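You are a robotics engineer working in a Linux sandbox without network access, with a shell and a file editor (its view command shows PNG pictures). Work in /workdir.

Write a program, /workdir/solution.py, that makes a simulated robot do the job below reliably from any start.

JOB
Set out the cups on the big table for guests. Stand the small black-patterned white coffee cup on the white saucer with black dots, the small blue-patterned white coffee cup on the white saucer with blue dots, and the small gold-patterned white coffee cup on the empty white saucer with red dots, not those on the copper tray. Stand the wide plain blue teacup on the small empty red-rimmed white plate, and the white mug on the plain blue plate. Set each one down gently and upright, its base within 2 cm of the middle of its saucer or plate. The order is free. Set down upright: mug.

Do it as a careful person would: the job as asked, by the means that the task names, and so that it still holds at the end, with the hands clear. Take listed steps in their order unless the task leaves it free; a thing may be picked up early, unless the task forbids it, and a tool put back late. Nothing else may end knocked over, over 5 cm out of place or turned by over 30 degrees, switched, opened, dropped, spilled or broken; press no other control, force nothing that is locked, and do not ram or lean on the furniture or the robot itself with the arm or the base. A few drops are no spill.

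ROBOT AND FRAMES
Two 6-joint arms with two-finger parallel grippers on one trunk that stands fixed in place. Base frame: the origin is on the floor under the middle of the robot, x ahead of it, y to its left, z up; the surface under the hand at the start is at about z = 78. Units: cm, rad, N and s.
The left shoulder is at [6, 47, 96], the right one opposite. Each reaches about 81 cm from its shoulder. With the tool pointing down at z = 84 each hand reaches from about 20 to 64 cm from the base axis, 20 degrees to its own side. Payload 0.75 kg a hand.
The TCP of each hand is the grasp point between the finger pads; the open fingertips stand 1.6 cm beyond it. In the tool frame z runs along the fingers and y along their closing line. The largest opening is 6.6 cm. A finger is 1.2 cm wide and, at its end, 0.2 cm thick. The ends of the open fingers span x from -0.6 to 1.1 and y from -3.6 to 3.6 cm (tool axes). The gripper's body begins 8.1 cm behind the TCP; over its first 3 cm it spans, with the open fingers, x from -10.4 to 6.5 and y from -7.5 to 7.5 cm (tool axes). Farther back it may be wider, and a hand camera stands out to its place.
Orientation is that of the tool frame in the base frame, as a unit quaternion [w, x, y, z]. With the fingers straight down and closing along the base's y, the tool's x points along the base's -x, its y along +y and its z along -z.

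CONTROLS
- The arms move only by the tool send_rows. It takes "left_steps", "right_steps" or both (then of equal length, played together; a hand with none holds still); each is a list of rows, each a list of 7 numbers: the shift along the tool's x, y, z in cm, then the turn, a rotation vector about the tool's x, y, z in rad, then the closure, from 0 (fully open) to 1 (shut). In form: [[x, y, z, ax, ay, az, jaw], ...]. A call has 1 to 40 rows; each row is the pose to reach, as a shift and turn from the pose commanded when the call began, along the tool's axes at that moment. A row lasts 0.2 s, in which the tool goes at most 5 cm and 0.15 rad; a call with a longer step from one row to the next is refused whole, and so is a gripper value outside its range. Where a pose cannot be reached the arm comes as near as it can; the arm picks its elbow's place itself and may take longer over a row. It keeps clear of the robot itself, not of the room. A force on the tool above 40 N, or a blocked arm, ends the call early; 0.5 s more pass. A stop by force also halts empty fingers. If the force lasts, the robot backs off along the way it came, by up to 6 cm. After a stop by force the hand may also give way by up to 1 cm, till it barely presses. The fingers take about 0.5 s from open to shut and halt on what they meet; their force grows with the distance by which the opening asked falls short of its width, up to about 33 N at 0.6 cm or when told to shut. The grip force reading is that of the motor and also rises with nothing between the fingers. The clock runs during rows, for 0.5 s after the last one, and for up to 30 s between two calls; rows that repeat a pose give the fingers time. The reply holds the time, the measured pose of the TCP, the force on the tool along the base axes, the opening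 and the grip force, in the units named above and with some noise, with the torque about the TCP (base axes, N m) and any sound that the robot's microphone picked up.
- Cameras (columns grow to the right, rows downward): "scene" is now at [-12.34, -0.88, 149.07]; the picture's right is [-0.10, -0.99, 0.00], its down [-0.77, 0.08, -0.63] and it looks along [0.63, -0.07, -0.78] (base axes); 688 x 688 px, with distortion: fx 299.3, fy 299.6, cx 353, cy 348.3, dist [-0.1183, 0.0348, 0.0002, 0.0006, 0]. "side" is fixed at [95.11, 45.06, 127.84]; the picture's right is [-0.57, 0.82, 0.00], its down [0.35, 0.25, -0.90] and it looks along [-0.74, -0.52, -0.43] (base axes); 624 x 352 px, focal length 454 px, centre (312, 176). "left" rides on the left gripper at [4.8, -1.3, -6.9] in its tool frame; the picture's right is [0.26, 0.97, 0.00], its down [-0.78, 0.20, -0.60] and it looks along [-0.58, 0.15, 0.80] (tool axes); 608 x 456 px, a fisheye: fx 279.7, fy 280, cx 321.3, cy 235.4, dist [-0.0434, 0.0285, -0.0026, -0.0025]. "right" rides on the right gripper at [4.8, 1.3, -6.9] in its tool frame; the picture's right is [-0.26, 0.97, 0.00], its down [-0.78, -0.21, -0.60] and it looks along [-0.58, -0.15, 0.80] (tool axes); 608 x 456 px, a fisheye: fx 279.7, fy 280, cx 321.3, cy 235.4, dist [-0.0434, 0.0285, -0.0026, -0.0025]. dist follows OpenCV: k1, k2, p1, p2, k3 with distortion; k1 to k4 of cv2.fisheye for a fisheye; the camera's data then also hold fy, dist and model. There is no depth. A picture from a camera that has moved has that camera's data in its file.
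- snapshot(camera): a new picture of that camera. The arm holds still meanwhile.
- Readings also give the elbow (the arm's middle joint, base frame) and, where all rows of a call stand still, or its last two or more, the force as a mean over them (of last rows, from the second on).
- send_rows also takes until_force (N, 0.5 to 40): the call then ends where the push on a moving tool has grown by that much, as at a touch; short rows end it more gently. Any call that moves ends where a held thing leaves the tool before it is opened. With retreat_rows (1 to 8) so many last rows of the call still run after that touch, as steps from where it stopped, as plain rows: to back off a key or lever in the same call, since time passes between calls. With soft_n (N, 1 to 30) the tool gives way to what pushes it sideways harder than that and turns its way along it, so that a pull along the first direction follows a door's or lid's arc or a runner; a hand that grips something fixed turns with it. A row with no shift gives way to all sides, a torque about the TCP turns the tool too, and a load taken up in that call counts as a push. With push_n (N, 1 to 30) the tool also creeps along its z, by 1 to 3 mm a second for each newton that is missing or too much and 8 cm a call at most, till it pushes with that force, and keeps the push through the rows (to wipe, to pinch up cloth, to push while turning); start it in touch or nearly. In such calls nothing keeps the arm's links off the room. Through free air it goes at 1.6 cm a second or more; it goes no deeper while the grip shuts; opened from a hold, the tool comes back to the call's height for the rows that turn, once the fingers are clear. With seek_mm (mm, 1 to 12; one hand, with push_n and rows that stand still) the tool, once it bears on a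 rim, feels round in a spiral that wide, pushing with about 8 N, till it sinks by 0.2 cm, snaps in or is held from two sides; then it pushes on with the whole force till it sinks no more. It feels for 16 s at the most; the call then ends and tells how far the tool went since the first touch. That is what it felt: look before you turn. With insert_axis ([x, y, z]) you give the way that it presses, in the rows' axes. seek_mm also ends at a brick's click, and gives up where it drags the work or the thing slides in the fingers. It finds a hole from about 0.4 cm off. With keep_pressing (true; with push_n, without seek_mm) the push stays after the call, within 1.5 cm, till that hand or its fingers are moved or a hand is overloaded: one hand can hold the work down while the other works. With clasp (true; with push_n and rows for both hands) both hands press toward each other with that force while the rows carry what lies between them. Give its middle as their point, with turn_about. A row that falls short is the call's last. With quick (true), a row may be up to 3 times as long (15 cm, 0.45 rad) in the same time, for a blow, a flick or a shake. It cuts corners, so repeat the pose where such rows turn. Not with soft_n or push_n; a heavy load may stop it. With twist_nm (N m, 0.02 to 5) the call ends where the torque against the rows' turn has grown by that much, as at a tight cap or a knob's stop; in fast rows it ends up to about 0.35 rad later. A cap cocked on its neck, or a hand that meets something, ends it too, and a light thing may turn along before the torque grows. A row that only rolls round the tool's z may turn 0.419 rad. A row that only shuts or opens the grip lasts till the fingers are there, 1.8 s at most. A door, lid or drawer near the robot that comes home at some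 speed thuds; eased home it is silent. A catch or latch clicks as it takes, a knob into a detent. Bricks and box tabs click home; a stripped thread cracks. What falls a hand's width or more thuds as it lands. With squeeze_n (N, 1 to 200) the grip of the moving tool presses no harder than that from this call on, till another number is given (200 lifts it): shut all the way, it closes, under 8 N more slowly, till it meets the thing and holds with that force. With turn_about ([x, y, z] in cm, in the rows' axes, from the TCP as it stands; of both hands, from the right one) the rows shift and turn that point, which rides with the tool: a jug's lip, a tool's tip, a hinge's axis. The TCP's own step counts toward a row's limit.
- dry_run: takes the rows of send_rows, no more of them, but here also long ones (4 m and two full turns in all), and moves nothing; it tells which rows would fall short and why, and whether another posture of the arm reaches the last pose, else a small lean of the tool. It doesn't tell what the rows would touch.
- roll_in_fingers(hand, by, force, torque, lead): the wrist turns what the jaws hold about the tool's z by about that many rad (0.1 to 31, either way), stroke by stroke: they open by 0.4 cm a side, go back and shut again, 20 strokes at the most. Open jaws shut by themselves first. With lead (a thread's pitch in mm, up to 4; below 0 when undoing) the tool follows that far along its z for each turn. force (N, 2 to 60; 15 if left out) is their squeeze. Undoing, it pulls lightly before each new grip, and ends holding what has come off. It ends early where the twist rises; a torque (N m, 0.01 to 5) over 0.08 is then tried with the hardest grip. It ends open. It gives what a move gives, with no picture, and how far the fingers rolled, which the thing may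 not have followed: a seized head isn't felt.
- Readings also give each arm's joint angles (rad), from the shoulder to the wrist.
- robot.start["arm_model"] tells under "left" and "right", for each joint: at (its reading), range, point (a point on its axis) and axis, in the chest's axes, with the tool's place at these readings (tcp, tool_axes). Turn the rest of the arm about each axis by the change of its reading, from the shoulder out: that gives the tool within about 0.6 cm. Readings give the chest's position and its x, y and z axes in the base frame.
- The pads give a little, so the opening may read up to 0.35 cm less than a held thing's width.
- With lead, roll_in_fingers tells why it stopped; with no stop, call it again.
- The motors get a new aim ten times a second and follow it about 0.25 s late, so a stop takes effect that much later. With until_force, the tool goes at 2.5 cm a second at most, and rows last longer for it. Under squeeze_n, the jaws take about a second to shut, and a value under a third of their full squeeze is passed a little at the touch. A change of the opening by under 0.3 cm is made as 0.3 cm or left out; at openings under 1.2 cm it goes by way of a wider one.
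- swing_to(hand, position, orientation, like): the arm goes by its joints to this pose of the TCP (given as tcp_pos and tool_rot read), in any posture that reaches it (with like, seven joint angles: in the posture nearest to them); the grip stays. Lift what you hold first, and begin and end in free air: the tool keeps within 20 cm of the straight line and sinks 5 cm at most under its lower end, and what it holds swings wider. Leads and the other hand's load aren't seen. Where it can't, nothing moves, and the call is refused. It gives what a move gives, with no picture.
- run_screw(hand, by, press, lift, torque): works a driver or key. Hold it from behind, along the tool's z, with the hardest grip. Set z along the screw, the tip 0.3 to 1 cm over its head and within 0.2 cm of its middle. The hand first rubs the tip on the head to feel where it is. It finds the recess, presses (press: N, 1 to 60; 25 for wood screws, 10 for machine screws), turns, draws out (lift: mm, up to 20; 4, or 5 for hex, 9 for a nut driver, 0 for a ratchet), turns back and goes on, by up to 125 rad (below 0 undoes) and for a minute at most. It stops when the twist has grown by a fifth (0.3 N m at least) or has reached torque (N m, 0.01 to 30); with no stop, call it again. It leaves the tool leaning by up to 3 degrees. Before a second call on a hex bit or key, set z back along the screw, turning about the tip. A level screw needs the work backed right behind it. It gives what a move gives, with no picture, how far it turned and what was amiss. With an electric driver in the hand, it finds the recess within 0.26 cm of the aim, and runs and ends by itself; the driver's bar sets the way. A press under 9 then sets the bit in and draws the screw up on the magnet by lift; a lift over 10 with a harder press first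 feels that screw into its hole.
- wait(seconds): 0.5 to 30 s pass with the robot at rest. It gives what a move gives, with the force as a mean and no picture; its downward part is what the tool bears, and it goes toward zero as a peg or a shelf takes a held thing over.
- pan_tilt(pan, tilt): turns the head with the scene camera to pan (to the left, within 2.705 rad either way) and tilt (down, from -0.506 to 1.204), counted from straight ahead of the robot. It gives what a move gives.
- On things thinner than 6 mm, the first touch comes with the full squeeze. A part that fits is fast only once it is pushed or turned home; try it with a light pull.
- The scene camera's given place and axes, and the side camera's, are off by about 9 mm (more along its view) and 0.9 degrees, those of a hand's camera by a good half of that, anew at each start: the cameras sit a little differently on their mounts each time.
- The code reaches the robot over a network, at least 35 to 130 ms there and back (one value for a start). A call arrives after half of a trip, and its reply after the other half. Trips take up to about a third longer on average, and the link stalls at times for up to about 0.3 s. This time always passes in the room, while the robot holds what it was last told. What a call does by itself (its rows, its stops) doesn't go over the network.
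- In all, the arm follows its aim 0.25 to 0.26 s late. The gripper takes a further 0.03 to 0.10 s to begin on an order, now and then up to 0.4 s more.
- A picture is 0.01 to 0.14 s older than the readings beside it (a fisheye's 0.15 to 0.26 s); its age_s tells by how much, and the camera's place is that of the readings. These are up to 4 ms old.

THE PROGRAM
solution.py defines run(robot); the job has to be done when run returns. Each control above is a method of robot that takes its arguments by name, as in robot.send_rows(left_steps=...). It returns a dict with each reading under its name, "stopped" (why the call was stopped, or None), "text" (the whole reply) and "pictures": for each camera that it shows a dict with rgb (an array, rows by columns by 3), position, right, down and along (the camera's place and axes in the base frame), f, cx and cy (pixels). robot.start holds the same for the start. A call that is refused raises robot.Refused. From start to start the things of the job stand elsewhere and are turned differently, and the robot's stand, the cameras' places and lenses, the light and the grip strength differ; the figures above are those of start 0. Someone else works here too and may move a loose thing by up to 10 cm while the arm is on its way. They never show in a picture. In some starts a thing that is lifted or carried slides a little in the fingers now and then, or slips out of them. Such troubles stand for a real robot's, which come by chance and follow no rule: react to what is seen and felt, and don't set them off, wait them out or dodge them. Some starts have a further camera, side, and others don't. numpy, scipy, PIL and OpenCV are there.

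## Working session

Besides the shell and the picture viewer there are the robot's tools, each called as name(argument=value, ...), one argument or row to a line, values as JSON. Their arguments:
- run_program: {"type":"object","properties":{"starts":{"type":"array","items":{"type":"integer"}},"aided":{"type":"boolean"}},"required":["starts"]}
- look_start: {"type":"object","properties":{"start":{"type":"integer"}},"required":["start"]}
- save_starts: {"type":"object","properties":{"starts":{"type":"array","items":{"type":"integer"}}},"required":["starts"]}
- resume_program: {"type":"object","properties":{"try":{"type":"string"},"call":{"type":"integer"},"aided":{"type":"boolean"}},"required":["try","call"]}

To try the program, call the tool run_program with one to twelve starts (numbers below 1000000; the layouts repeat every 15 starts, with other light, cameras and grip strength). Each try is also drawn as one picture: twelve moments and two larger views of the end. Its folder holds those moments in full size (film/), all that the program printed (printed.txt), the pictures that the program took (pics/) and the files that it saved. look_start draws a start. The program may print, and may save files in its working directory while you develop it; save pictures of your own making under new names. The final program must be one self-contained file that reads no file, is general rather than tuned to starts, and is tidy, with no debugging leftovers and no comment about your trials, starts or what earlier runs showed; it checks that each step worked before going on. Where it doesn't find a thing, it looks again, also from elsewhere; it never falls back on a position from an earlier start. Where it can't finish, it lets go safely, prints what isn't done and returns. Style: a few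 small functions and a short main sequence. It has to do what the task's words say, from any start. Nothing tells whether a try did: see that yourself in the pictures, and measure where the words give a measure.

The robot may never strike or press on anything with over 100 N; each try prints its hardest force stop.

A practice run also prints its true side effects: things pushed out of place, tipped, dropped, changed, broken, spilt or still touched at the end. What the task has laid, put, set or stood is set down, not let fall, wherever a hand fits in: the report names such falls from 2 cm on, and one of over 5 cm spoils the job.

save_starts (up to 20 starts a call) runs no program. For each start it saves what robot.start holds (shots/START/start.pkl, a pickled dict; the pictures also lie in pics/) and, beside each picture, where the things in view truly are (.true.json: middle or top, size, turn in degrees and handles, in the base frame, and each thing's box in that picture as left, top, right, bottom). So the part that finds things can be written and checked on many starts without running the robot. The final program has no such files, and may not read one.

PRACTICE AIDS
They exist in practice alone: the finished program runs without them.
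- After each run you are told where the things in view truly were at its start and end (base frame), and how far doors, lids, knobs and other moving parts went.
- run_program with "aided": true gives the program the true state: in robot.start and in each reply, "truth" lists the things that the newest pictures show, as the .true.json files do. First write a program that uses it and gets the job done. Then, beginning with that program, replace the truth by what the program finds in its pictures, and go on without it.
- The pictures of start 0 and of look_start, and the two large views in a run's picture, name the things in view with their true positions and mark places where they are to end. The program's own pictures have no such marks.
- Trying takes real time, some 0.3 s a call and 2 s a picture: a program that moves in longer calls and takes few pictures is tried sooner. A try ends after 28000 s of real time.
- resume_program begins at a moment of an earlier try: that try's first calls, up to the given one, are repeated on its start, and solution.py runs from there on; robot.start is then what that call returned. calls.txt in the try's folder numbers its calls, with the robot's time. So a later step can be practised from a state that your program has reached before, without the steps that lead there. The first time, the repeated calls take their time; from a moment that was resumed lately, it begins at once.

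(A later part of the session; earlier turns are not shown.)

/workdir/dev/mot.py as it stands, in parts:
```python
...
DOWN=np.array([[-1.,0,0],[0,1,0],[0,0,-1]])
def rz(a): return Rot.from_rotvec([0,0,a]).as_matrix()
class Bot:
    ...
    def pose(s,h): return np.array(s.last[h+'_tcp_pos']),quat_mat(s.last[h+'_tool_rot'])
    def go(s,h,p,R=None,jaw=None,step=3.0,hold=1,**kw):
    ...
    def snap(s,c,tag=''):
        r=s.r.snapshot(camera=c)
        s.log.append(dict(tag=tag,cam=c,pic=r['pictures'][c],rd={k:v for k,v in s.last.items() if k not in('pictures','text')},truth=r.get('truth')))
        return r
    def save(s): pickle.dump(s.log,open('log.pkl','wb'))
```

run_program(
  starts=[0],
)

```text
start 0: the program ran to its end; ended at 50 s after 43 calls; force stops 0; side effects: none; picture: runs/003_start0/film.png
truly, at the start (base frame, cm): black patterned coffee cup middle [30.2, -1.2, 80.6], turned 18.0 degrees; black patterned coffee saucer middle [43.0, -0.3, 78.8], turned -90.0 degrees; blue patterned coffee cup middle [30.4, 10.2, 80.6], turned -127.0 degrees; blue patterned coffee saucer middle [43.0, -12.3, 78.8], turned -90.0 degrees; gold patterned coffee cup middle [28.7, -12.7, 80.6], turned -41.0 degrees; tea saucer middle [43.0, 11.7, 78.8], turned -90.0 degrees; teacup middle [25.3, -26.7, 81.1], turned -90.0 degrees; meze plate middle [41.0, -26.0, 79.0], turned -90.0 degrees; mug middle [27.6, 23.4, 82.3], turned -90.0 degrees; blue dessert plate middle [43.0, 27.0, 79.0], turned -90.0 degrees; sugar cube middle [55.0, -19.1, 79.1], turned -91.0 degrees; sugar cube middle [55.0, -21.0, 79.1], turned -92.0 degrees; sugar cube middle [55.0, -22.9, 79.1], turned -90.0 degrees; sugar bowl middle [56.0, -21.2, 79.8], turned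 -90.0 degrees; sugar cube middle [57.0, -19.1, 79.1], turned -93.0 degrees; sugar cube middle [57.0, -21.0, 79.1], turned -93.0 degrees
truly, at the end (base frame, cm): black patterned coffee cup middle [30.2, -1.2, 80.6], turned 18.0 degrees; black patterned coffee saucer middle [43.0, -0.3, 78.8], turned -90.0 degrees; blue patterned coffee cup middle [30.4, 10.2, 80.6], turned -127.0 degrees; blue patterned coffee saucer middle [43.0, -12.3, 78.8], turned -90.0 degrees; gold patterned coffee cup middle [28.7, -12.7, 80.6], turned -41.0 degrees; tea saucer middle [43.0, 11.7, 78.8], turned -90.0 degrees; teacup middle [25.3, -26.7, 81.1], turned -90.0 degrees; meze plate middle [41.0, -26.0, 79.0], turned -90.0 degrees; mug middle [27.6, 23.4, 82.3], turned -90.0 degrees; blue dessert plate middle [43.0, 27.0, 79.0], turned -90.0 degrees; cherry stoner plunger middle [56.5, 29.0, 96.2], slid to -0.0 (shut 0.0, open 4.6); cherry middle [54.8, 15.1, 79.7], turned -36.0 degrees; sugar cube middle [55.0, -19.1, 79.1], turned -91.0 degrees; cherry middle [56.9, 17.1, 79.7], turned 52.0 degrees; sugar cube middle [55.0, -21.0, 79.1], turned -92.0 degrees; cherry middle [57.1, 12.9, 79.7], turned 27.0 degrees
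truly, parts that move: cherry stoner plunger slides from 0 (shut) to 46 (open) mm: -0 at the start, -0 to -0 on the way, -0 at the end
7.8
left aim [ 25  35 100] err [ 0.03  0.05 -0.02] rot err [-0.2 -0.1  0.1] F [9.0, -5.2, 1.1] gap 4.6 0.0 None [] t 9.3
right aim [ 25 -35 100] err [-0.12 -0.1  -0.02] rot err [-0.1  0.1 -0.5] F [6.1, 2.6, -1.7] gap 4.6 0.0 None [] t 10.7
left aim [ 25  35 100] err [-0.03  0.08  0.  ] rot err [ 0.1 -0.2 -0.2] F [0.2, -0.6, -5.2] gap 3.3 0.0 None [] t 12.2
right aim [ 25 -35 100] err [-0.14 -0.07  0.  ] rot err [-0.2  0.  -0.3] F [-1.9, -1.3, -4.2] gap 3.3 0.1 None [] t 13.6
left aim [ 25  35 100] err [-0.04  0.03  0.04] rot err [ 0.1 -0.2 -0.2] F [0.7, 0.5, -2.8] gap 1.99 0.0 None [] t 15.1
right aim [ 25 -35 100] err [-0.1  -0.08  0.04] rot err [ 0.  -0.1  0.2] F [-2.1, 0.9, -2.2] gap 1.99 0.1 None [] t 16.5
left aim [ 25  35 100] err [-0.07  0.03  0.08] rot err [ 0.1 -0.1  0. ] F [-2.3, 1.4, -5.0] gap 0.0 25.7 None [] t 18.0
right aim [ 25 -35 100] err [-0.03 -0.05  0.13] rot err [ 0.1 -0.2  0.3] F [-4.9, -3.1, -5.2] gap 0.0 25.9 None [] t 19.4
left aim [ 25  42 100] err [ 0.36 -0.21 -0.16] rot err [-0.2  0.3  0.3] F [12.2, -5.4, 1.9] gap 6.59 0.0 None [] t 20.9
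left aim [26 42 87] err [ 0.03 -0.05  0.62] rot err [-0.6 -0.9 -0.2] F [0.3, -1.3, 8.8] gap 6.59 0.0 None [] t 24.2
left aim [26 42 83] err [0.04 0.04 0.05] rot err [ 0.  0. -0.] F [1.3, 1.4, 9.4] gap 6.59 0.1 None [] t 25.4
left aim [ 26  42 100] err [-0.23 -0.03 -1.04] rot err [ 0.4  1.9 -0.2] F [3.6, 0.0, -10.5] gap 6.59 0.0 None [] t 27.6
right aim [ 25 -44 100] err [ 0.36  0.13 -0.2 ] rot err [0.2 0.3 0.2] F [10.7, 4.0, 0.4] gap 6.57 0.0 None [] t 29.2
right aim [ 25 -44  87] err [ 0.02 -0.04  0.49] rot err [ 0.2 -0.6 -0.4] F [0.2, 0.9, 7.9] gap 6.57 0.1 None [] t 32.6
right aim [ 25 -44  83] err [0.03 0.08 0.  ] rot err [-0.2 -0.1  0.2] F [2.3, -1.5, 8.8] gap 6.57 0.1 None [] t 33.7
right aim [ 25 -44 100] err [-0.19 -0.09 -0.89] rot err [-0.1  1.4  0.1] F [2.8, 2.6, -10.2] gap 6.57 0.0 None [] t 35.8
right aim [ 25 -12 100] err [ 0.09 -0.22  0.32] rot err [-0.3 -1.1  0.2] F [-6.9, -13.1, -5.7] gap 6.57 0.1 None [] t 39.1
right aim [ 20 -10  85] err [0.2  0.31 0.51] rot err [ 0.3 -0.3 -0.2] F [1.5, 2.1, 6.8] gap 6.57 0.1 None [] t 41.1
right aim [ 20 -10 100] err [-0.09 -0.09 -1.88] rot err [-2.2  0.8 -0.1] F [0.3, 0.3, -9.6] gap 6.57 0.1 None [] t 43.0
right aim [ 30 -15 100] err [-0.15  0.01  0.43] rot err [0.7 0.6 0. ] F [-3.0, -1.6, -7.7] gap 6.57 0.1 None [] t 46.3
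left aim [ 30  15 100] err [-0.06  0.38  0.21] rot err [ 0.5 -0.6  0.1] F [-8.6, 14.2, -6.3] gap 6.59 0.1 None [] t 49.7
```

```bash
cd /workdir; cat > /tmp/a.py <<'E'
import sys; sys.path.insert(0,'dev')
from cam import *
import pickle,json
L=pickle.load(open('runs/003_start0/log.pkl','rb'))
print([(i,e['tag'],e['cam']) for i,e in enumerate(L)])
f=lambda i:L[i]['pic']['rgb']
cv2.imwrite('/tmp/a.png',np.vstack([np.hstack([f(2),f(4),f(8)]),np.hstack([f(3),f(5),f(9)]),np.hstack([f(10),f(13),f(14)])])[...,::-1])
a=cv2.resize(f(16),None,fx=2,fy=2,interpolation=cv2.INTER_CUBIC)
b=cv2.resize(f(15)[170:420,140:556],None,fx=3,fy=3,interpolation=cv2.INTER_CUBIC)
cv2.imwrite('/tmp/b.png',np.vstack([a,b])[...,::-1])
E
python3 /tmp/a.py
```

```text
[(0, 'jaw0.0', 'left'), (1, 'jaw0.0', 'right'), (2, 'jaw0.3', 'left'), (3, 'jaw0.3', 'right'), (4, 'jaw0.5', 'left'), (5, 'jaw0.5', 'right'), (6, 'jaw0.7', 'left'), (7, 'jaw0.7', 'right'), (8, 'jaw1.0', 'left'), (9, 'jaw1.0', 'right'), (10, 'mugside', 'left'), (11, 'g', 'side'), (12, 'g', 'scene'), (13, 'teaside', 'right'), (14, 'cupside', 'right'), (15, 'grip', 'scene'), (16, 'grip', 'side'), (17, 'grip', 'right')]
```

View /tmp/a.png

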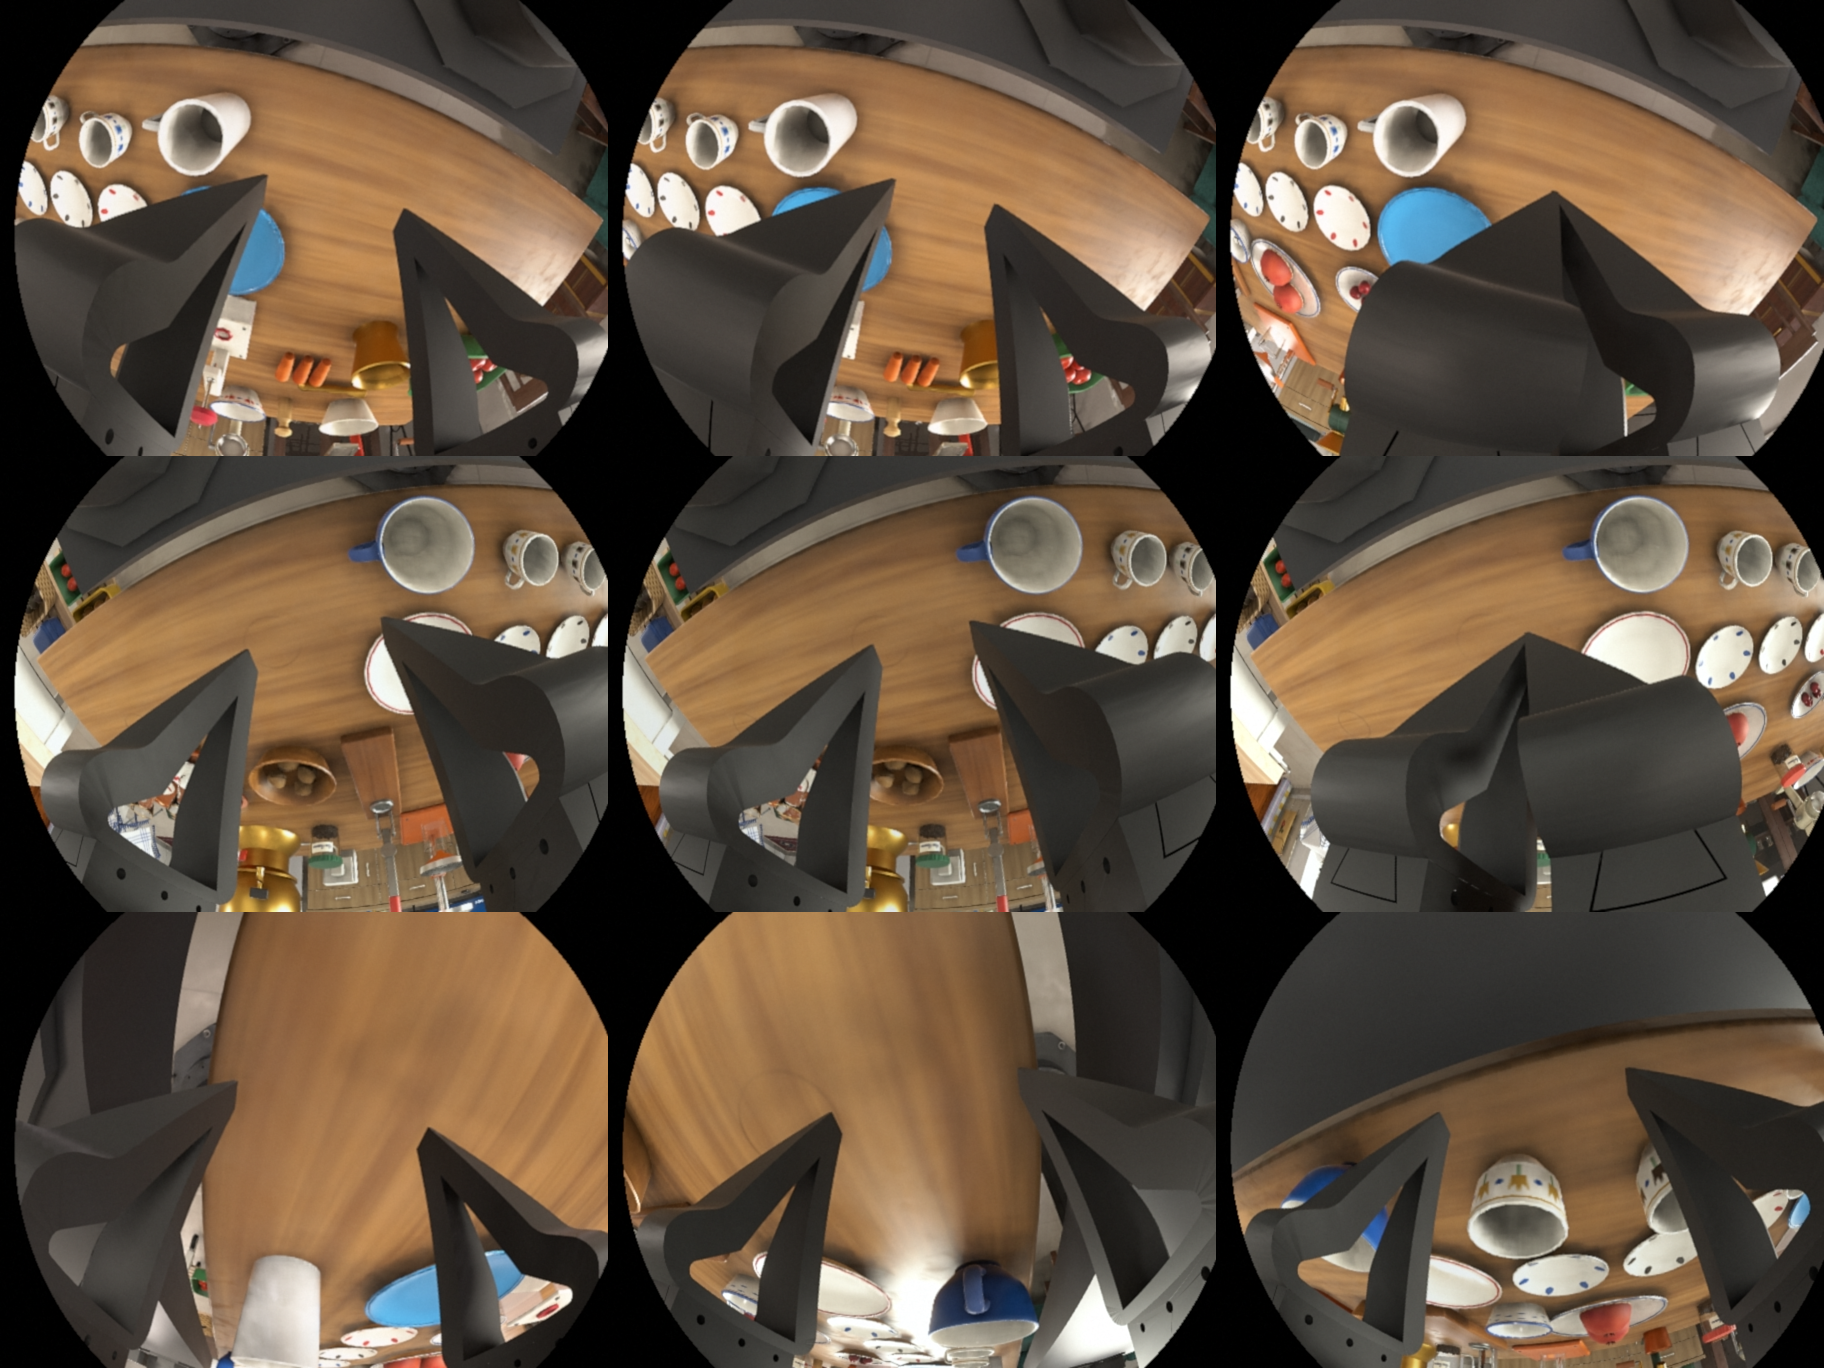

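View /tmp/b.png

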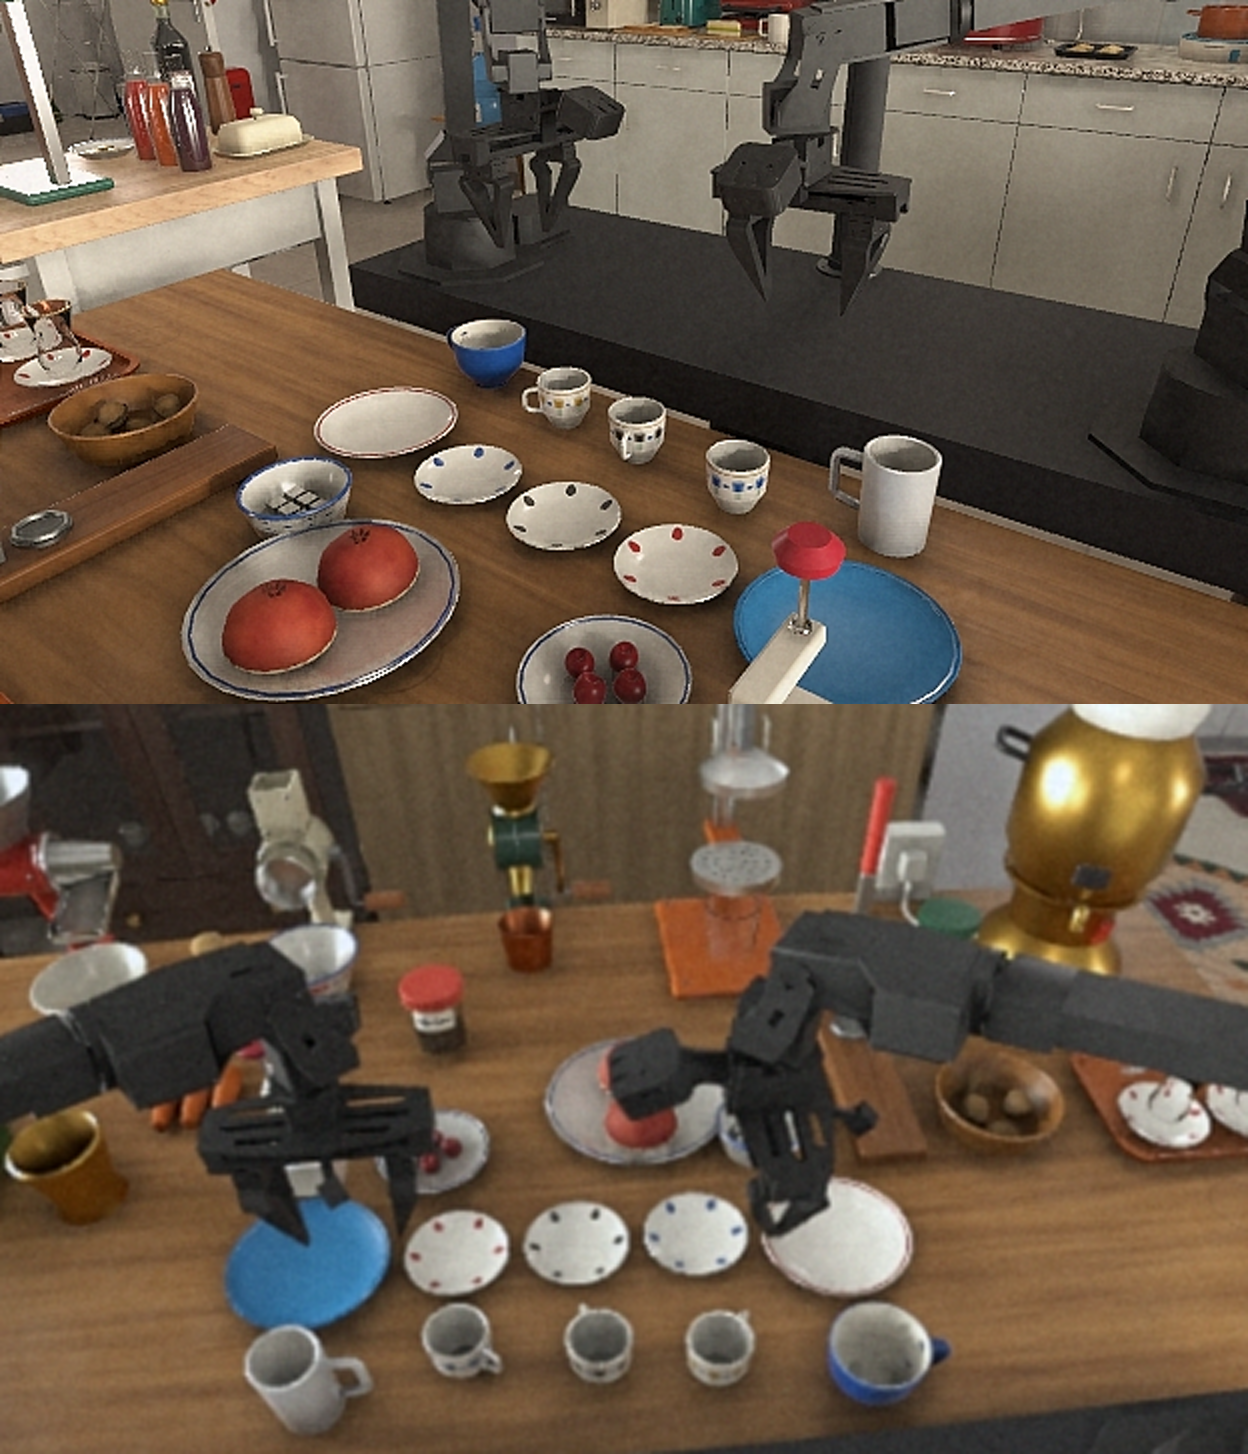

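```bash
cd /workdir; cat >> dev/mot.py <<'E'
def ry(a): return Rot.from_rotvec([0,a,0]).as_matrix()
def rx(a): return Rot.from_rotvec([a,0,0]).as_matrix()
def tr(truth,name):
    for t in truth:
        if t['name'].startswith(name) and (('saucer' in t['name'])==('saucer' in name)):
            c=np.array(t['centre'],float)
            if 'cup' in t['name'] or t['name']=='mug':
                a=np.radians(t['yaw']); c[:2]-=(t['size'][0]-t['size'][1])/2*np.array([np.cos(a),np.sin(a)])
            return c,t
    return None,None
E
cat dev/mot.py > solution.py; cat >> solution.py <<'E'
def say(b,h,name,tag):
    r=b.snap(h,tag); c,t=tr(r['truth'],name)
    print('   TRUTH',tag,name,None if c is None else (np.round(c,2),t['tilt'],t['yaw'],t['foot_top_z']),'tcp',b.last[h+'_tcp_pos'])
def move(b,h,name,dest,r,top,yaw,side,lean,yaw2,depth=0.6,jaw=0.5):
    T=b.r.start['truth']; c,_=tr(T,name); d,_=tr(T,dest)
    R=rz(yaw)@DOWN@ry(-lean); p=np.array([c[0],c[1],top-depth])+side*r*R[:,1]
    b.go(h,p*[1,1,0]+[0,0,96],R,jaw=jaw); b.go(h,p-4*R[:,2],R); b.go(h,p-4*R[:,2],R); say(b,h,name,'above')
    b.go(h,p,R,step=1.0); b.go(h,p,R); say(b,h,name,'at')
    b.go(h,b.pose(h)[0],None,jaw=1.0,hold=4); say(b,h,name,'shut')
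    b.go(h,p+[0,0,4],R,step=1.0); say(b,h,name,'lift'); b.snap('side','lift')
    R2=rz(yaw2)@DOWN@ry(-lean); q=np.array([d[0],d[1],top-depth+0.5])+side*r*R2[:,1]
    if 'blue pat' in name or 'gold' in name:
        b.go(h,p+[0,0,8],R,step=1.0); b.go(h,q+[0,0,8],R2,step=2)
    b.go(h,q+[0,0,3],R2,step=2); b.go(h,q+[0,0,2],R2);say(b,h,name,'over')
    for dz in (1,0.5,0,-0.5):
        b.go(h,q+[0,0,dz],R2,step=0.5,hold=2); say(b,h,name,'down%.1f'%dz)
    b.go(h,b.pose(h)[0],None,jaw=jaw,hold=4); say(b,h,name,'open')
    b.go(h,q-5*R2[:,2],R2,step=1); say(b,h,name,'off')
    b.go(h,q*[1,1,0]+[0,0,98],R2)
    b.go(h,[25,35 if h=='left' else -35,100],DOWN)
def run(robot):
    b=Bot(robot)
    r=b.go('left',[25,35,100],DOWN)
    r=b.go('right',[25,-35,100],DOWN)
    move(b,'right','teacup','meze',4.1,84.2,0,1,0,0)
    move(b,'left','mug','blue dessert',3.0,86.5,0,1,0,-1.57)
    move(b,'right','black pat','black patterned coffee saucer',2.7,83.2,0.9,1,0.35,0.9)
    move(b,'right','blue pat','blue patterned coffee saucer',0,83.2,1.17,1,0.35,0.75,depth=0.8,jaw=0)
    b.save()
E
```

```text
(no output)
```

run_program(
  starts=[0],
  aided=true,
)

```text
start 0: the program ran to its end; ended at 130 s after 120 calls; force stops 1, the hardest at 40 N; side effects: none; picture: runs/004_start0/film.png
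truly, at the start (base frame, cm): black patterned coffee cup middle [30.2, -1.2, 80.6], turned 18.0 degrees; black patterned coffee saucer middle [43.0, -0.3, 78.8], turned -90.0 degrees; blue patterned coffee cup middle [30.4, 10.2, 80.6], turned -127.0 degrees; blue patterned coffee saucer middle [43.0, -12.3, 78.8], turned -90.0 degrees; gold patterned coffee cup middle [28.7, -12.7, 80.6], turned -41.0 degrees; tea saucer middle [43.0, 11.7, 78.8], turned -90.0 degrees; teacup middle [25.3, -26.7, 81.1], turned -90.0 degrees; meze plate middle [41.0, -26.0, 79.0], turned -90.0 degrees; mug middle [27.6, 23.4, 82.3], turned -90.0 degrees; blue dessert plate middle [43.0, 27.0, 79.0], turned -90.0 degrees; sugar cube middle [55.0, -19.1, 79.1], turned -91.0 degrees; sugar cube middle [55.0, -21.0, 79.1], turned -92.0 degrees; sugar cube middle [55.0, -22.9, 79.1], turned -90.0 degrees; sugar bowl middle [56.0, -21.2, 79.8], turned -90.0 degrees; sugar cube middle [57.0, -19.1, 79.1], turned -93.0 degrees; sugar cube middle [57.0, -21.0, 79.1], turned -93.0 degrees
truly, at the end (base frame, cm): black patterned coffee cup middle [42.7, 0.2, 81.1], turned 27.0 degrees; black patterned coffee saucer middle [43.0, -0.3, 78.8], turned -90.0 degrees; blue patterned coffee cup middle [31.1, 12.4, 80.6], turned -127.0 degrees; blue patterned coffee saucer middle [43.0, -12.3, 78.8], turned -90.0 degrees; gold patterned coffee cup middle [28.7, -12.7, 80.6], turned -41.0 degrees; tea saucer middle [43.0, 11.7, 78.8], turned -90.0 degrees; teacup middle [40.3, -26.3, 81.8], turned -103.0 degrees; meze plate middle [41.0, -26.0, 79.0], turned -90.0 degrees; mug middle [42.0, 27.9, 83.0], turned 160.0 degrees; blue dessert plate middle [43.0, 27.0, 79.0], turned -90.0 degrees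; cherry stoner plunger middle [56.5, 29.0, 96.2], slid to -0.0 (shut 0.0, open 4.6); walnut middle [53.2, -47.8, 79.9], turned -97.0 degrees; sugar cube middle [55.0, -22.9, 79.1], turned -90.0 degrees; cherry stoner middle [58.0, 29.0, 84.5], turned -90.0 degrees; sugar cube middle [55.0, -21.0, 79.1], turned -92.0 degrees; walnut middle [57.0, -45.9, 79.8], turned -179.0 degrees
truly, parts that move: cherry stoner plunger slides from 0 (shut) to 46 (open) mm: -0 at the start, -0 to -0 on the way, -0 at the end
.8] gap 5.42 32.8 None [] t 107.2
   TRUTH lift blue pat (array([29.82, 10.44, 81.3 ]), 3, -120.0, [78.5, 84.1]) tcp [30.67, 10.35, 83.52]
right aim [30.91 10.88 90.4 ] err [-0.03 -0.13 -1.17] rot err [-0.8  0.2 -0.1] F [-4.3, -9.6, -2.0] gap 0.0 26.1 stopped in row 7 (right hand): the held thing left the tool; the commanded pose is now the measured one [] t 109.7
right aim [ 43.  -12.3  90.9] err [-0.24  0.09 -1.16] rot err [-0.2  1.3  0.4] F [14.1, 13.6, -2.4] gap 0.0 25.7 None [] t 113.3
right aim [ 43.  -12.3  85.9] err [0.29 0.23 2.12] rot err [ 1.5 -1.2 -0.1] F [1.8, 1.9, 6.3] gap 0.0 25.4 None [] t 114.5
right aim [ 43.  -12.3  84.9] err [ 0.25 -0.11 -0.1 ] rot err [-0.1 -0.4 -0.2] F [0.0, 0.3, 6.4] gap 0.0 25.3 None [] t 115.6
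   TRUTH over blue pat (array([31.61, 13.08, 80.6 ]), 0, -127.0, [78.0, 83.2]) tcp [43.25, -12.41, 84.8]
right aim [ 43.  -12.3  83.9] err [ 0.02 -0.09  0.11] rot err [-0.1 -0.3 -0.1] F [3.0, 1.9, 5.9] gap 0.0 25.7 None [] t 117.1
   TRUTH down1.0 blue pat (array([31.61, 13.08, 80.6 ]), 0, -127.0, [78.0, 83.2]) tcp [43.02, -12.39, 84.01]
right aim [ 43.  -12.3  83.4] err [-0.2   0.1  -0.12] rot err [0.  0.4 0.1] F [-3.8, -3.1, 4.5] gap 0.0 25.8 None [] t 118.5
   TRUTH down0.5 blue pat (array([31.61, 13.08, 80.6 ]), 0, -127.0, [78.0, 83.2]) tcp [42.8, -12.2, 83.28]
right aim [ 43.  -12.3  82.9] err [-0.13  0.06  0.  ] rot err [0.  0.4 0.1] F [-3.0, -2.2, 5.8] gap 0.0 25.9 None [] t 119.8
   TRUTH down0.0 blue pat (array([31.61, 13.08, 80.6 ]), 0, -127.0, [78.0, 83.2]) tcp [42.87, -12.24, 82.9]
right aim [ 43.  -12.3  82.4] err [0.11 0.05 0.08] rot err [ 0.1 -0.3  0. ] F [2.8, 3.3, 5.2] gap 0.0 26.0 None [] t 121.2
   TRUTH down-0.5 blue pat (array([31.61, 13.08, 80.6 ]), 0, -127.0, [78.0, 83.2]) tcp [43.11, -12.25, 82.48]
right aim [ 43.11 -12.25  82.48] err [ 0.04 -0.05 -0.02] rot err [-0.2 -0.2 -0. ] F [0.0, -0.8, 0.6] gap 6.59 0.1 None [] t 123.7
   TRUTH open blue pat (array([31.61, 13.08, 80.6 ]), 0, -127.0, [78.0, 83.2]) tcp [43.15, -12.3, 82.46]
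right aim [ 41.75 -13.47  87.6 ] err [-0.09 -0.12 -1.92] rot err [-1.1  1.   0. ] F [11.9, 11.6, -5.9] gap 6.59 0.2 None [] t 125.7
   TRUTH off blue pat (array([31.61, 13.08, 80.6 ]), 0, -127.0, [78.0, 83.2]) tcp [41.66, -13.59, 85.68]
right aim [ 43.  -12.3  98. ] err [-0.32 -0.29 -0.39] rot err [-0.4  1.   0. ] F [0.0, 1.2, -7.7] gap 6.59 0.0 None [] t 127.6
right aim [ 25 -35 100] err [0.28 0.2  0.62] rot err [ 1.6 -1.4  0.1] F [10.3, 7.2, 1.4] gap 6.59 0.0 None [] t 130.4
```

```bash
cd /workdir; cut -c1-260 runs/004_start0/printed.txt | head -100;  cat > /tmp/a.py <<'E'
import sys; sys.path.insert(0,'dev')
from cam import *
import pickle,json
L=pickle.load(open('runs/004_start0/log.pkl','rb'))
print([(i,e['tag'],e['cam']) for i,e in enumerate(L)])
f=lambda i:L[i]['pic']['rgb']
cv2.imwrite('/tmp/a.png',np.vstack([np.hstack([f(12*k+j) for j in (0,3,5)]) for k in range(4)])[...,::-1])
cv2.imwrite('/tmp/b.png',np.vstack([np.hstack([f(12*k+4) for k in ks]) for ks in ((0,1),(2,3))])[...,::-1])
E
python3 /tmp/a.py
```

```text
left aim [ 25  35 100] err [ 0.01 -0.13 -0.13] rot err [0.1 0.7 0.1] F [9.8, -8.3, 4.8] gap 6.59 0.0 None [] t 2.6
right aim [ 25 -35 100] err [ 0.21  0.21 -0.08] rot err [ 0.2 -0.2  0.1] F [10.4, 8.0, 1.1] gap 6.59 0.2 None [] t 5.0
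right aim [ 25.3 -21.3  96. ] err [-0.43 -0.5   0.34] rot err [ 0.1  0.  -0.1] F [-6.5, -10.3, -1.4] gap 3.3 0.1 None [] t 6.8
right aim [ 25.3 -21.3  87.6] err [0.44 0.45 0.38] rot err [ 0.5 -0.7 -0.1] F [1.5, 0.8, 7.0] gap 3.3 0.0 None [] t 8.1
right aim [ 25.3 -21.3  87.6] err [ 0.08  0.06 -0.02] rot err [ 0.  -0.1 -0.2] F [1.0, 1.6, 5.8] gap 3.3 0.1 None [] t 9.1
   TRUTH above teacup (array([ 25.3, -25.4,  81.1]), 0, -90.0, [78.0, 84.2]) tcp [25.38, -21.24, 87.58]
right aim [ 25.3 -21.3  83.6] err [-0.03 -0.16  0.05] rot err [-0.2  0.   0.1] F [2.4, 1.4, 7.6] gap 3.3 0.0 None [] t 10.7
right aim [ 25.3 -21.3  83.6] err [-0.09 -0.09 -0.12] rot err [-0.2  0.2 -0.1] F [-0.9, -2.9, 6.1] gap 3.3 0.1 None [] t 11.7
   TRUTH at teacup (array([ 25.3, -25.4,  81.1]), 0, -90.0, [78.0, 84.2]) tcp [25.21, -21.39, 83.48]
right aim [ 25.21 -21.39  83.48] err [ 0.1  -0.13 -0.02] rot err [-0.1  0.1  0.8] F [-0.9, -5.0, 9.6] gap 0.38 32.5 None [] t 13.6
   TRUTH shut teacup (array([ 24.67, -24.63,  81.1 ]), 1, -102.0, [78.0, 84.3]) tcp [25.31, -21.52, 83.46]
right aim [ 25.3 -21.3  87.6] err [-0.43 -0.35 -1.46] rot err [-1.3  1.  -0.6] F [1.9, -0.2, -11.4] gap 0.25 33.0 None [] t 15.4
   TRUTH lift teacup (array([ 24.19, -24.63,  83.3 ]), 6, -103.0, [79.5, 87.1]) tcp [24.87, -21.65, 86.14]
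right aim [ 41.  -21.9  87.1] err [-0.06  0.38  1.26] rot err [ 1.5 -0.9  0.2] F [-13.4, -9.5, -2.7] gap 0.25 33.7 None [] t 18.1
right aim [ 41.  -21.9  86.1] err [0.05 0.14 0.16] rot err [ 0.   0.3 -0.1] F [-10.5, -6.9, -0.4] gap 0.25 32.9 None [] t 19.1
   TRUTH over teacup (array([ 40.57, -24.93,  83.3 ]), 7, -102.0, [79.5, 87.1]) tcp [41.05, -21.76, 86.26]
right aim [ 41.  -21.9  85.1] err [0.19 0.15 0.23] rot err [ 0.1 -0.1  0. ] F [1.5, 0.6, 4.3] gap 0.25 33.2 None [] t 20.8
   TRUTH down1.0 teacup (array([ 40.67, -24.83,  82.3 ]), 7, -102.0, [78.5, 86.1]) tcp [41.19, -21.75, 85.33]
right aim [ 41.  -21.9  84.6] err [0.15 0.15 0.21] rot err [ 0.5 -0.5 -0.1] F [3.8, 4.9, 9.6] gap 0.25 33.0 None [] t 22.2
   TRUTH down0.5 teacup (array([ 40.69, -24.93,  81.9 ]), 7, -103.0, [78.2, 85.6]) tcp [41.15, -21.75, 84.81]
right aim [ 41.  -21.9  84.1] err [0.14 0.24 0.55] rot err [ 0.6 -0.9 -0.1] F [3.5, 3.6, 13.0] gap 0.27 32.5 None [] t 23.6
   TRUTH down0.0 teacup (array([ 40.69, -24.83,  81.9 ]), 5, -103.0, [78.2, 85.5]) tcp [41.14, -21.66, 84.65]
right aim [ 41.  -21.9  83.6] err [0.1  0.17 0.62] rot err [ 0.2 -0.5  0.3] F [-1.2, 3.2, 17.7] gap 0.34 33.4 None [] t 25.3
   TRUTH down-0.5 teacup (array([ 40.59, -25.03,  81.8 ]), 1, -103.0, [78.6, 85.0]) tcp [41.1, -21.73, 84.22]
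right aim [ 41.1  -21.73  84.22] err [-0.33 -0.56 -1.34] rot err [-1.2  1.5 -0. ] F [0.1, 0.8, 5.5] gap 3.34 0.1 None [] t 27.2
   TRUTH open teacup (array([ 40.59, -25.03,  81.8 ]), 0, -103.0, [78.7, 84.9]) tcp [40.77, -22.29, 82.88]
right aim [ 41.  -21.9  89.1] err [-0.44 -0.46 -1.94] rot err [-1.6  2.2 -0.1] F [-0.7, 0.5, -9.7] gap 3.34 0.1 None [] t 29.4
   TRUTH off teacup (array([ 40.59, -25.03,  81.8 ]), 0, -103.0, [78.7, 84.9]) tcp [40.56, -22.36, 87.16]
right aim [ 41.  -21.9  98. ] err [ 0.04 -0.07  0.02] rot err [0.1 0.  0. ] F [1.5, -0.2, -9.1] gap 3.34 0.0 None [] t 31.1
right aim [ 25 -35 100] err [0.16 0.36 0.55] rot err [ 1.1 -1.6 -0.1] F [10.5, 7.6, 2.2] gap 3.34 0.0 None [] t 33.2
left aim [27.6 28.  96. ] err [-0.31  0.38  0.23] rot err [-0.3 -0.2 -0.1] F [-8.8, 9.5, -1.6] gap 3.3 0.1 None [] t 34.6
left aim [27.6 28.  89.9] err [ 0.54 -0.41  0.48] rot err [-0.5 -0.8  0. ] F [1.8, -0.8, 7.4] gap 3.3 0.0 None [] t 36.0
left aim [27.6 28.  89.9] err [-0.01 -0.03 -0.07] rot err [ 0.1 -0.1  0. ] F [3.4, -1.0, 5.7] gap 3.3 0.0 None [] t 37.0
   TRUTH above mug (array([27.6, 25. , 82.3]), 0, -90.0, [78.0, 86.5]) tcp [27.59, 27.97, 89.83]
left aim [27.6 28.  85.9] err [-0.04 -0.05  0.01] rot err [ 0.2  0.3 -0.6] F [0.6, -1.0, 6.8] gap 3.3 0.0 None [] t 38.6
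left aim [27.6 28.  85.9] err [-0.11  0.03 -0.22] rot err [ 0.   0.1 -0.1] F [1.4, -2.1, 4.4] gap 3.3 0.0 None [] t 39.6
   TRUTH at mug (array([27.6, 25. , 82.3]), 0, -90.0, [78.0, 86.5]) tcp [27.49, 28.03, 85.68]
left aim [27.49 28.03 85.68] err [ 0.03  0.07 -0.01] rot err [ 0.2 -0.2  0.5] F [1.2, -0.1, 2.8] gap 0.63 33.6 None [] t 41.6
   TRUTH shut mug (array([27.27, 25.59, 82.4 ]), 1, -96.0, [78.0, 86.7]) tcp [27.52, 28.1, 85.67]
left aim [27.6 28.  89.9] err [-0.47  0.42 -0.98] rot err [ 1.1  1.4 -0.2] F [-0.2, 0.3, -12.5] gap 0.71 30.0 None [] t 43.5
   TRUTH lift mug (array([26.51, 25.77, 83.7 ]), 1, -101.0, [79.4, 88.1]) tcp [27.13, 28.42, 88.92]
left aim [46.  27.  89.4] err [ 0.15 -0.22  0.98] rot err [-1.1 -0.8  0.1] F [-15.6, 8.0, -3.9] gap 0.32 32.6 None [] t 47.0
left aim [46.  27.  88.4] err [ 0.36 -0.13  0.48] rot err [-0.4 -0.2  0.1] F [2.9, -0.4, 4.9] gap 0.32 32.8 None [] t 48.0
   TRUTH over mug (array([43.6 , 27.55, 83.4 ]), 4, 160.0, [78.8, 88.0]) tcp [46.36, 26.87, 88.88]
left aim [46.  27.  87.4] err [ 0.38 -0.52  0.92] rot err [-0.7 -1.4 -0.2] F [10.7, -7.6, 13.8] gap 0.32 32.6 None [] t 49.8
   TRUTH down1.0 mug (array([43.5 , 27.35, 83.  ]), 0, 160.0, [78.7, 87.2]) tcp [46.38, 26.48, 88.32]
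left aim [46.  27.  86.9] err [ 0.36 -0.49  1.23] rot err [-1.  -1.8 -0.2] F [14.5, -10.8, 27.1] gap 0.34 32.9 None [] t 51.6
   TRUTH down0.5 mug (array([43.5 , 27.35, 83.  ]), 0, 160.0, [78.7, 87.2]) tcp [46.36, 26.51, 88.13]
left aim [46.  27.  86.4] err [ 0.34 -0.42  1.53] rot err [-1.3 -1.9 -0.1] F [-1.6, -4.0, 32.1] gap 0.32 32.8 None [] t 53.5
   TRUTH down0.0 mug (array([43.5 , 27.35, 83.  ]), 0, 160.0, [78.7, 87.2]) tcp [46.34, 26.58, 87.93]
left aim [46.  27.  85.9] err [ 0.32 -0.43  2.03] rot err [-1.3 -1.9 -0. ] F [-4.1, 1.4, 0.9] gap 0.32 33.4 stopped in row 3 (left hand): the force on the tool passed its limit at 40 N (the readings are from after the stop); the commanded pose is now the measu
   TRUTH down-0.5 mug (array([43.5 , 27.35, 83.  ]), 0, 160.0, [78.7, 87.2]) tcp [46.32, 26.57, 87.93]
left aim [46.32 26.57 87.93] err [0.01 0.   0.01] rot err [0. 0. 0.] F [-4.0, 1.7, -1.6] gap 3.32 0.0 None [] t 56.5
   TRUTH open mug (array([43.5 , 27.35, 83.  ]), 0, 160.0, [78.7, 87.2]) tcp [46.33, 26.57, 87.94]
left aim [46.  27.  91.4] err [-0.32 -0.05 -1.56] rot err [ 0.5  1.5 -0. ] F [-0.1, -1.1, -9.4] gap 3.32 0.0 None [] t 58.2
   TRUTH off mug (array([43.5 , 27.35, 83.  ]), 0, 160.0, [78.7, 87.2]) tcp [45.68, 26.95, 89.84]
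left aim [46. 27. 98.] err [ 0.05 -0.    0.05] rot err [0.3 0.2 0. ] F [3.0, -3.0, -7.0] gap 3.32 0.1 None [] t 59.6
left aim [ 25  35 100] err [0.29 0.07 0.67] rot err [-0.9 -1.8  0. ] F [11.8, -6.4, 2.6] gap 3.32 0.0 None [] t 63.0
right aim [27.28  0.22 96.  ] err [-0.06 -0.35 -0.24] rot err [-1.   0.2 -0.3] F [-5.2, -15.8, -1.2] gap 3.34 0.1 None [] t 66.2
right aim [26.42 -0.86 86.36] err [0.33 0.56 0.38] rot err [ 0.6 -0.7  0.3] F [2.0, 3.3, 5.3] gap 3.34 0.0 None [] t 67.7
right aim [26.42 -0.86 86.36] err [-0.06  0.02 -0.35] rot err [-0.1  0.2  0.2] F [2.0, 4.8, 3.1] gap 3.34 0.0 None [] t 68.7
   TRUTH above black pat (array([29.39, -1.46, 80.6 ]), 0, 18.0, [78.0, 83.2]) tcp [26.36, -0.84, 86.01]
right aim [27.28  0.22 82.6 ] err [-0.35 -0.33 -0.  ] rot err [-0.3  0.4 -0.1] F [-4.4, -9.3, 4.7] gap 3.34 0.1 None [] t 70.4
right aim [27.28  0.22 82.6 ] err [-0.01 -0.01  0.03] rot err [-0.   0.1  0.1] F [-5.8, -13.2, 2.7] gap 3.34 0.0 None [] t 71.3
   TRUTH at black pat (array([29.39, -1.46, 80.6 ]), 0, 18.0, [78.0, 83.2]) tcp [27.27, 0.21, 82.63]
right aim [27.27  0.21 82.63] err [0.23 0.05 0.07] rot err [-0.  -0.3  0.1] F [-4.2, -9.8, 5.7] gap 0.44 33.1 None [] t 73.2
   TRUTH shut black pat (array([28.92, -0.45, 80.6 ]), 1, 24.0, [77.9, 83.3]) tcp [27.5, 0.26, 82.7]
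right aim [27.28  0.22 86.6 ] err [-0.13 -0.62 -2.34] rot err [-2.3  0.8 -0.2] F [0.4, -0.1, -11.7] gap 0.4 33.0 None [] t 74.8
   TRUTH lift black pat (array([28.61, -1.12, 82.  ]), 4, 22.0, [79.1, 84.9]) tcp [27.15, -0.4, 84.26]
right aim [40.89  1.38 86.1 ] err [-0.16  0.58  2.3 ] rot err [ 2.3 -0.7  0. ] F [-12.9, -17.4, -1.7] gap 0.4 32.8 None [] t 77.2
right aim [40.89  1.38 85.1 ] err [0.06 0.24 0.31] rot err [0.6 0.2 0.1] F [0.9, 0.9, 5.2] gap 0.4 33.3 None [] t 78.3
   TRUTH over black pat (array([42.61,  0.78, 83.1 ]), 4, 22.0, [80.2, 86.0]) tcp [40.95, 1.62, 85.41]
right aim [40.89  1.38 84.1 ] err [ 0.28 -0.05  0.11] rot err [-0.2 -0.3 -0. ] F [2.5, 2.1, 6.0] gap 0.4 32.8 None [] t 80.0
   TRUTH down1.0 black pat (array([42.81,  0.48, 81.9 ]), 3, 22.0, [79.1, 84.8]) tcp [41.17, 1.33, 84.21]
right aim [40.89  1.38 83.6 ] err [ 0.05 -0.13 -0.02] rot err [ 0.1  0.  -0.1] F [2.3, 2.7, 5.3] gap 0.4 32.2 None [] t 81.4
   TRUTH down0.5 black pat (array([42.51,  0.48, 81.3 ]), 4, 22.0, [78.4, 84.1]) tcp [40.94, 1.25, 83.58]
right aim [40.89  1.38 83.1 ] err [ 0.06 -0.05  0.36] rot err [ 0.3 -0.1 -0.1] F [-0.4, -2.2, 6.6] gap 0.4 32.6 None [] t 82.7
   TRUTH down0.0 black pat (array([42.51,  0.48, 81.2 ]), 3, 22.0, [78.4, 84.0]) tcp [40.95, 1.33, 83.46]
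right aim [40.89  1.38 82.6 ] err [0.02 0.23 0.61] rot err [ 0.6 -0.5  0. ] F [-9.6, -14.9, 9.3] gap 0.42 33.7 None [] t 84.1
   TRUTH down-0.5 black pat (array([42.51,  0.78, 81.1 ]), 1, 22.0, [78.5, 83.8]) tcp [40.91, 1.61, 83.21]
right aim [40.91  1.61 83.21] err [ 0.07  0.02 -0.04] rot err [ 0.  -0.3  0. ] F [6.9, 9.5, 1.9] gap 3.32 0.2 None [] t 86.8
   TRUTH open black pat (array([42.61,  0.78, 81.1 ]), 0, 22.0, [78.5, 83.7]) tcp [40.98, 1.63, 83.17]
right aim [3.982e+01 4.000e-02 8.780e+01] err [-0.31 -0.32 -3.22] rot err [-2.5  1.9 -0.2] F [13.2, 18.6, -5.4] gap 3.32 0.1 None [] t 88.9
   TRUTH off black pat (array([41.94, -0.19, 81.1 ]), 0, 27.0, [78.5, 83.7]) tcp [39.51, -0.28, 84.58]
right aim [40.89  1.38 98.  ] err [-0.3   0.03 -0.2 ] rot err [-0.4  0.5  0.3] F [-1.9, -2.4, -8.2] gap 3.32 0.0 None [] t 90.7
right aim [ 25 -35 100] err [ 0.16 -0.08  0.45] rot err [ 2.1 -1.1  0.1] F [10.1, 7.7, 1.4] gap 3.32 0.0 None [] t 94.3
right aim [30.91 10.88 96.  ] err [ 0.24 -0.43  0.04] rot err [-0.4 -0.6 -0.4] F [-12.8, -27.9, -7.6] gap 6.59 0.0 None [] t 98.3
right aim [30.38  9.62 86.16] err [-0.21  0.2  -0.32] rot err [-0.3  0.5  0.3] F [4.2, 10.2, 3.3] gap 6.59 0.0 None [] t 99.8
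right aim [30.38  9.62 86.16] err [-0.19 -0.05 -0.73] rot err [-0.7  0.3  0.5] F [7.3, 16.4, 0.8] gap 6.59 0.0 None [] t 100.8
   TRUTH above blue pat (array([30.91, 10.88, 80.6 ]), 0, -127.0, [78.0, 83.2]) tcp [30.19, 9.57, 85.43]
right aim [30.91 10.88 82.4 ] err [ 0.22 -0.09  1.09] rot err [ 0.2 -0.5 -0.1] F [-9.1, -22.3, 1.9] gap 6.59 0.2 None [] t 102.5
right aim [30.91 10.88 82.4 ] err [0.26 0.22 0.46] rot err [ 1.1 -0.5 -0.3] F [0.2, 0.7, 5.1] gap 6.59 0.0 None [] t 103.4
   TRUTH at blue pat (array([30.84, 11.23, 80.6 ]), 0, -121.0, [78.0, 83.2]) tcp [31.17, 11.1, 82.86]
right aim [31.17 11.1  82.86] err [-0.02  0.05  0.  ] rot err [ 0.1  0.1 -0.1] F [-9.0, -21.3, 3.0] gap 5.42 33.7 None [] t 105.3
   TRUTH shut blue pat (array([30.32, 11.44, 80.6 ]), 0, -120.0, [78.0, 83.2]) tcp [31.15, 11.15, 82.86]
right aim [30.91 10.88 86.4 ] err [-0.24 -0.53 -2.88] rot err [-2.3  1.1 -0. ] F [0.7, 2.6, -7.8] gap 5.42 32.8 None [] t 107.2
   TRUTH lift blue pat (array([29.82, 10.44, 81.3 ]), 3, -120.0, [78.5, 84.1]) tcp [30.67, 10.35, 83.52]
right aim [30.91 10.88 90.4 ] err [-0.03 -0.13 -1.17] rot err [-0.8  0.2 -0.1] F [-4.3, -9.6, -2.0] gap 0.0 26.1 stopped in row 7 (right hand): the held thing left the tool; the commanded pose is now the measured one [] t 109.7
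right aim [ 43.  -12.3  90.9] err [-0.24  0.09 -1.16] rot err [-0.2  1.3  0.4] F [14.1, 13.6, -2.4] gap 0.0 25.7 None [] t 113.3
right aim [ 43.  -12.3  85.9] err [0.29 0.23 2.12] rot err [ 1.5 -1.2 -0.1] F [1.8, 1.9, 6.3] gap 0.0 25.4 None [] t 114.5
[(0, 'above', 'right'), (1, 'at', 'right'), (2, 'shut', 'right'), (3, 'lift', 'right'), (4, 'lift', 'side'), (5, 'over', 'right'), (6, 'down1.0', 'right'), (7, 'down0.5', 'right'), (8, 'down0.0', 'right'), (9, 'down-0.5', 'right'), (10, 'open', 'right'), (11, 'off', 'right'), (12, 'above', 'left'), (13, 'at', 'left'), (14, 'shut', 'left'), (15, 'lift', 'left'), (16, 'lift', 'side'), (17, 'over', 'left'), (18, 'down1.0', 'left'), (19, 'down0.5', 'left'), (20, 'down0.0', 'left'), (21, 'down-0.5', 'left'), (22, 'open', 'left'), (23, 'off', 'left'), (24, 'above', 'right'), (25, 'at', 'right'), (26, 'shut', 'right'), (27, 'lift', 'right'), (28, 'lift', 'side'), (29, 'over', 'right'), (30, 'down1.0', 'right'), (31, 'down0.5', 'right'), (32, 'down0.0', 'right'), (33, 'down-0.5', 'right'), (34, 'open', 'right'), (35, 'off', 'right'), (36, 'above', 'right'), (37, 'at', 'right'), (38, 'shut', 'right'), (39, 'lift', 'right'), (40, 'lift', 'side'), (41, 'over', 'right'), (42, 'down1.0', 'right'), (43, 'down0.5', 'right'), (44, 'down0.0', 'right'), (45, 'down-0.5', 'right'), (46, 'open', 'right'), (47, 'off', 'right')]
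```

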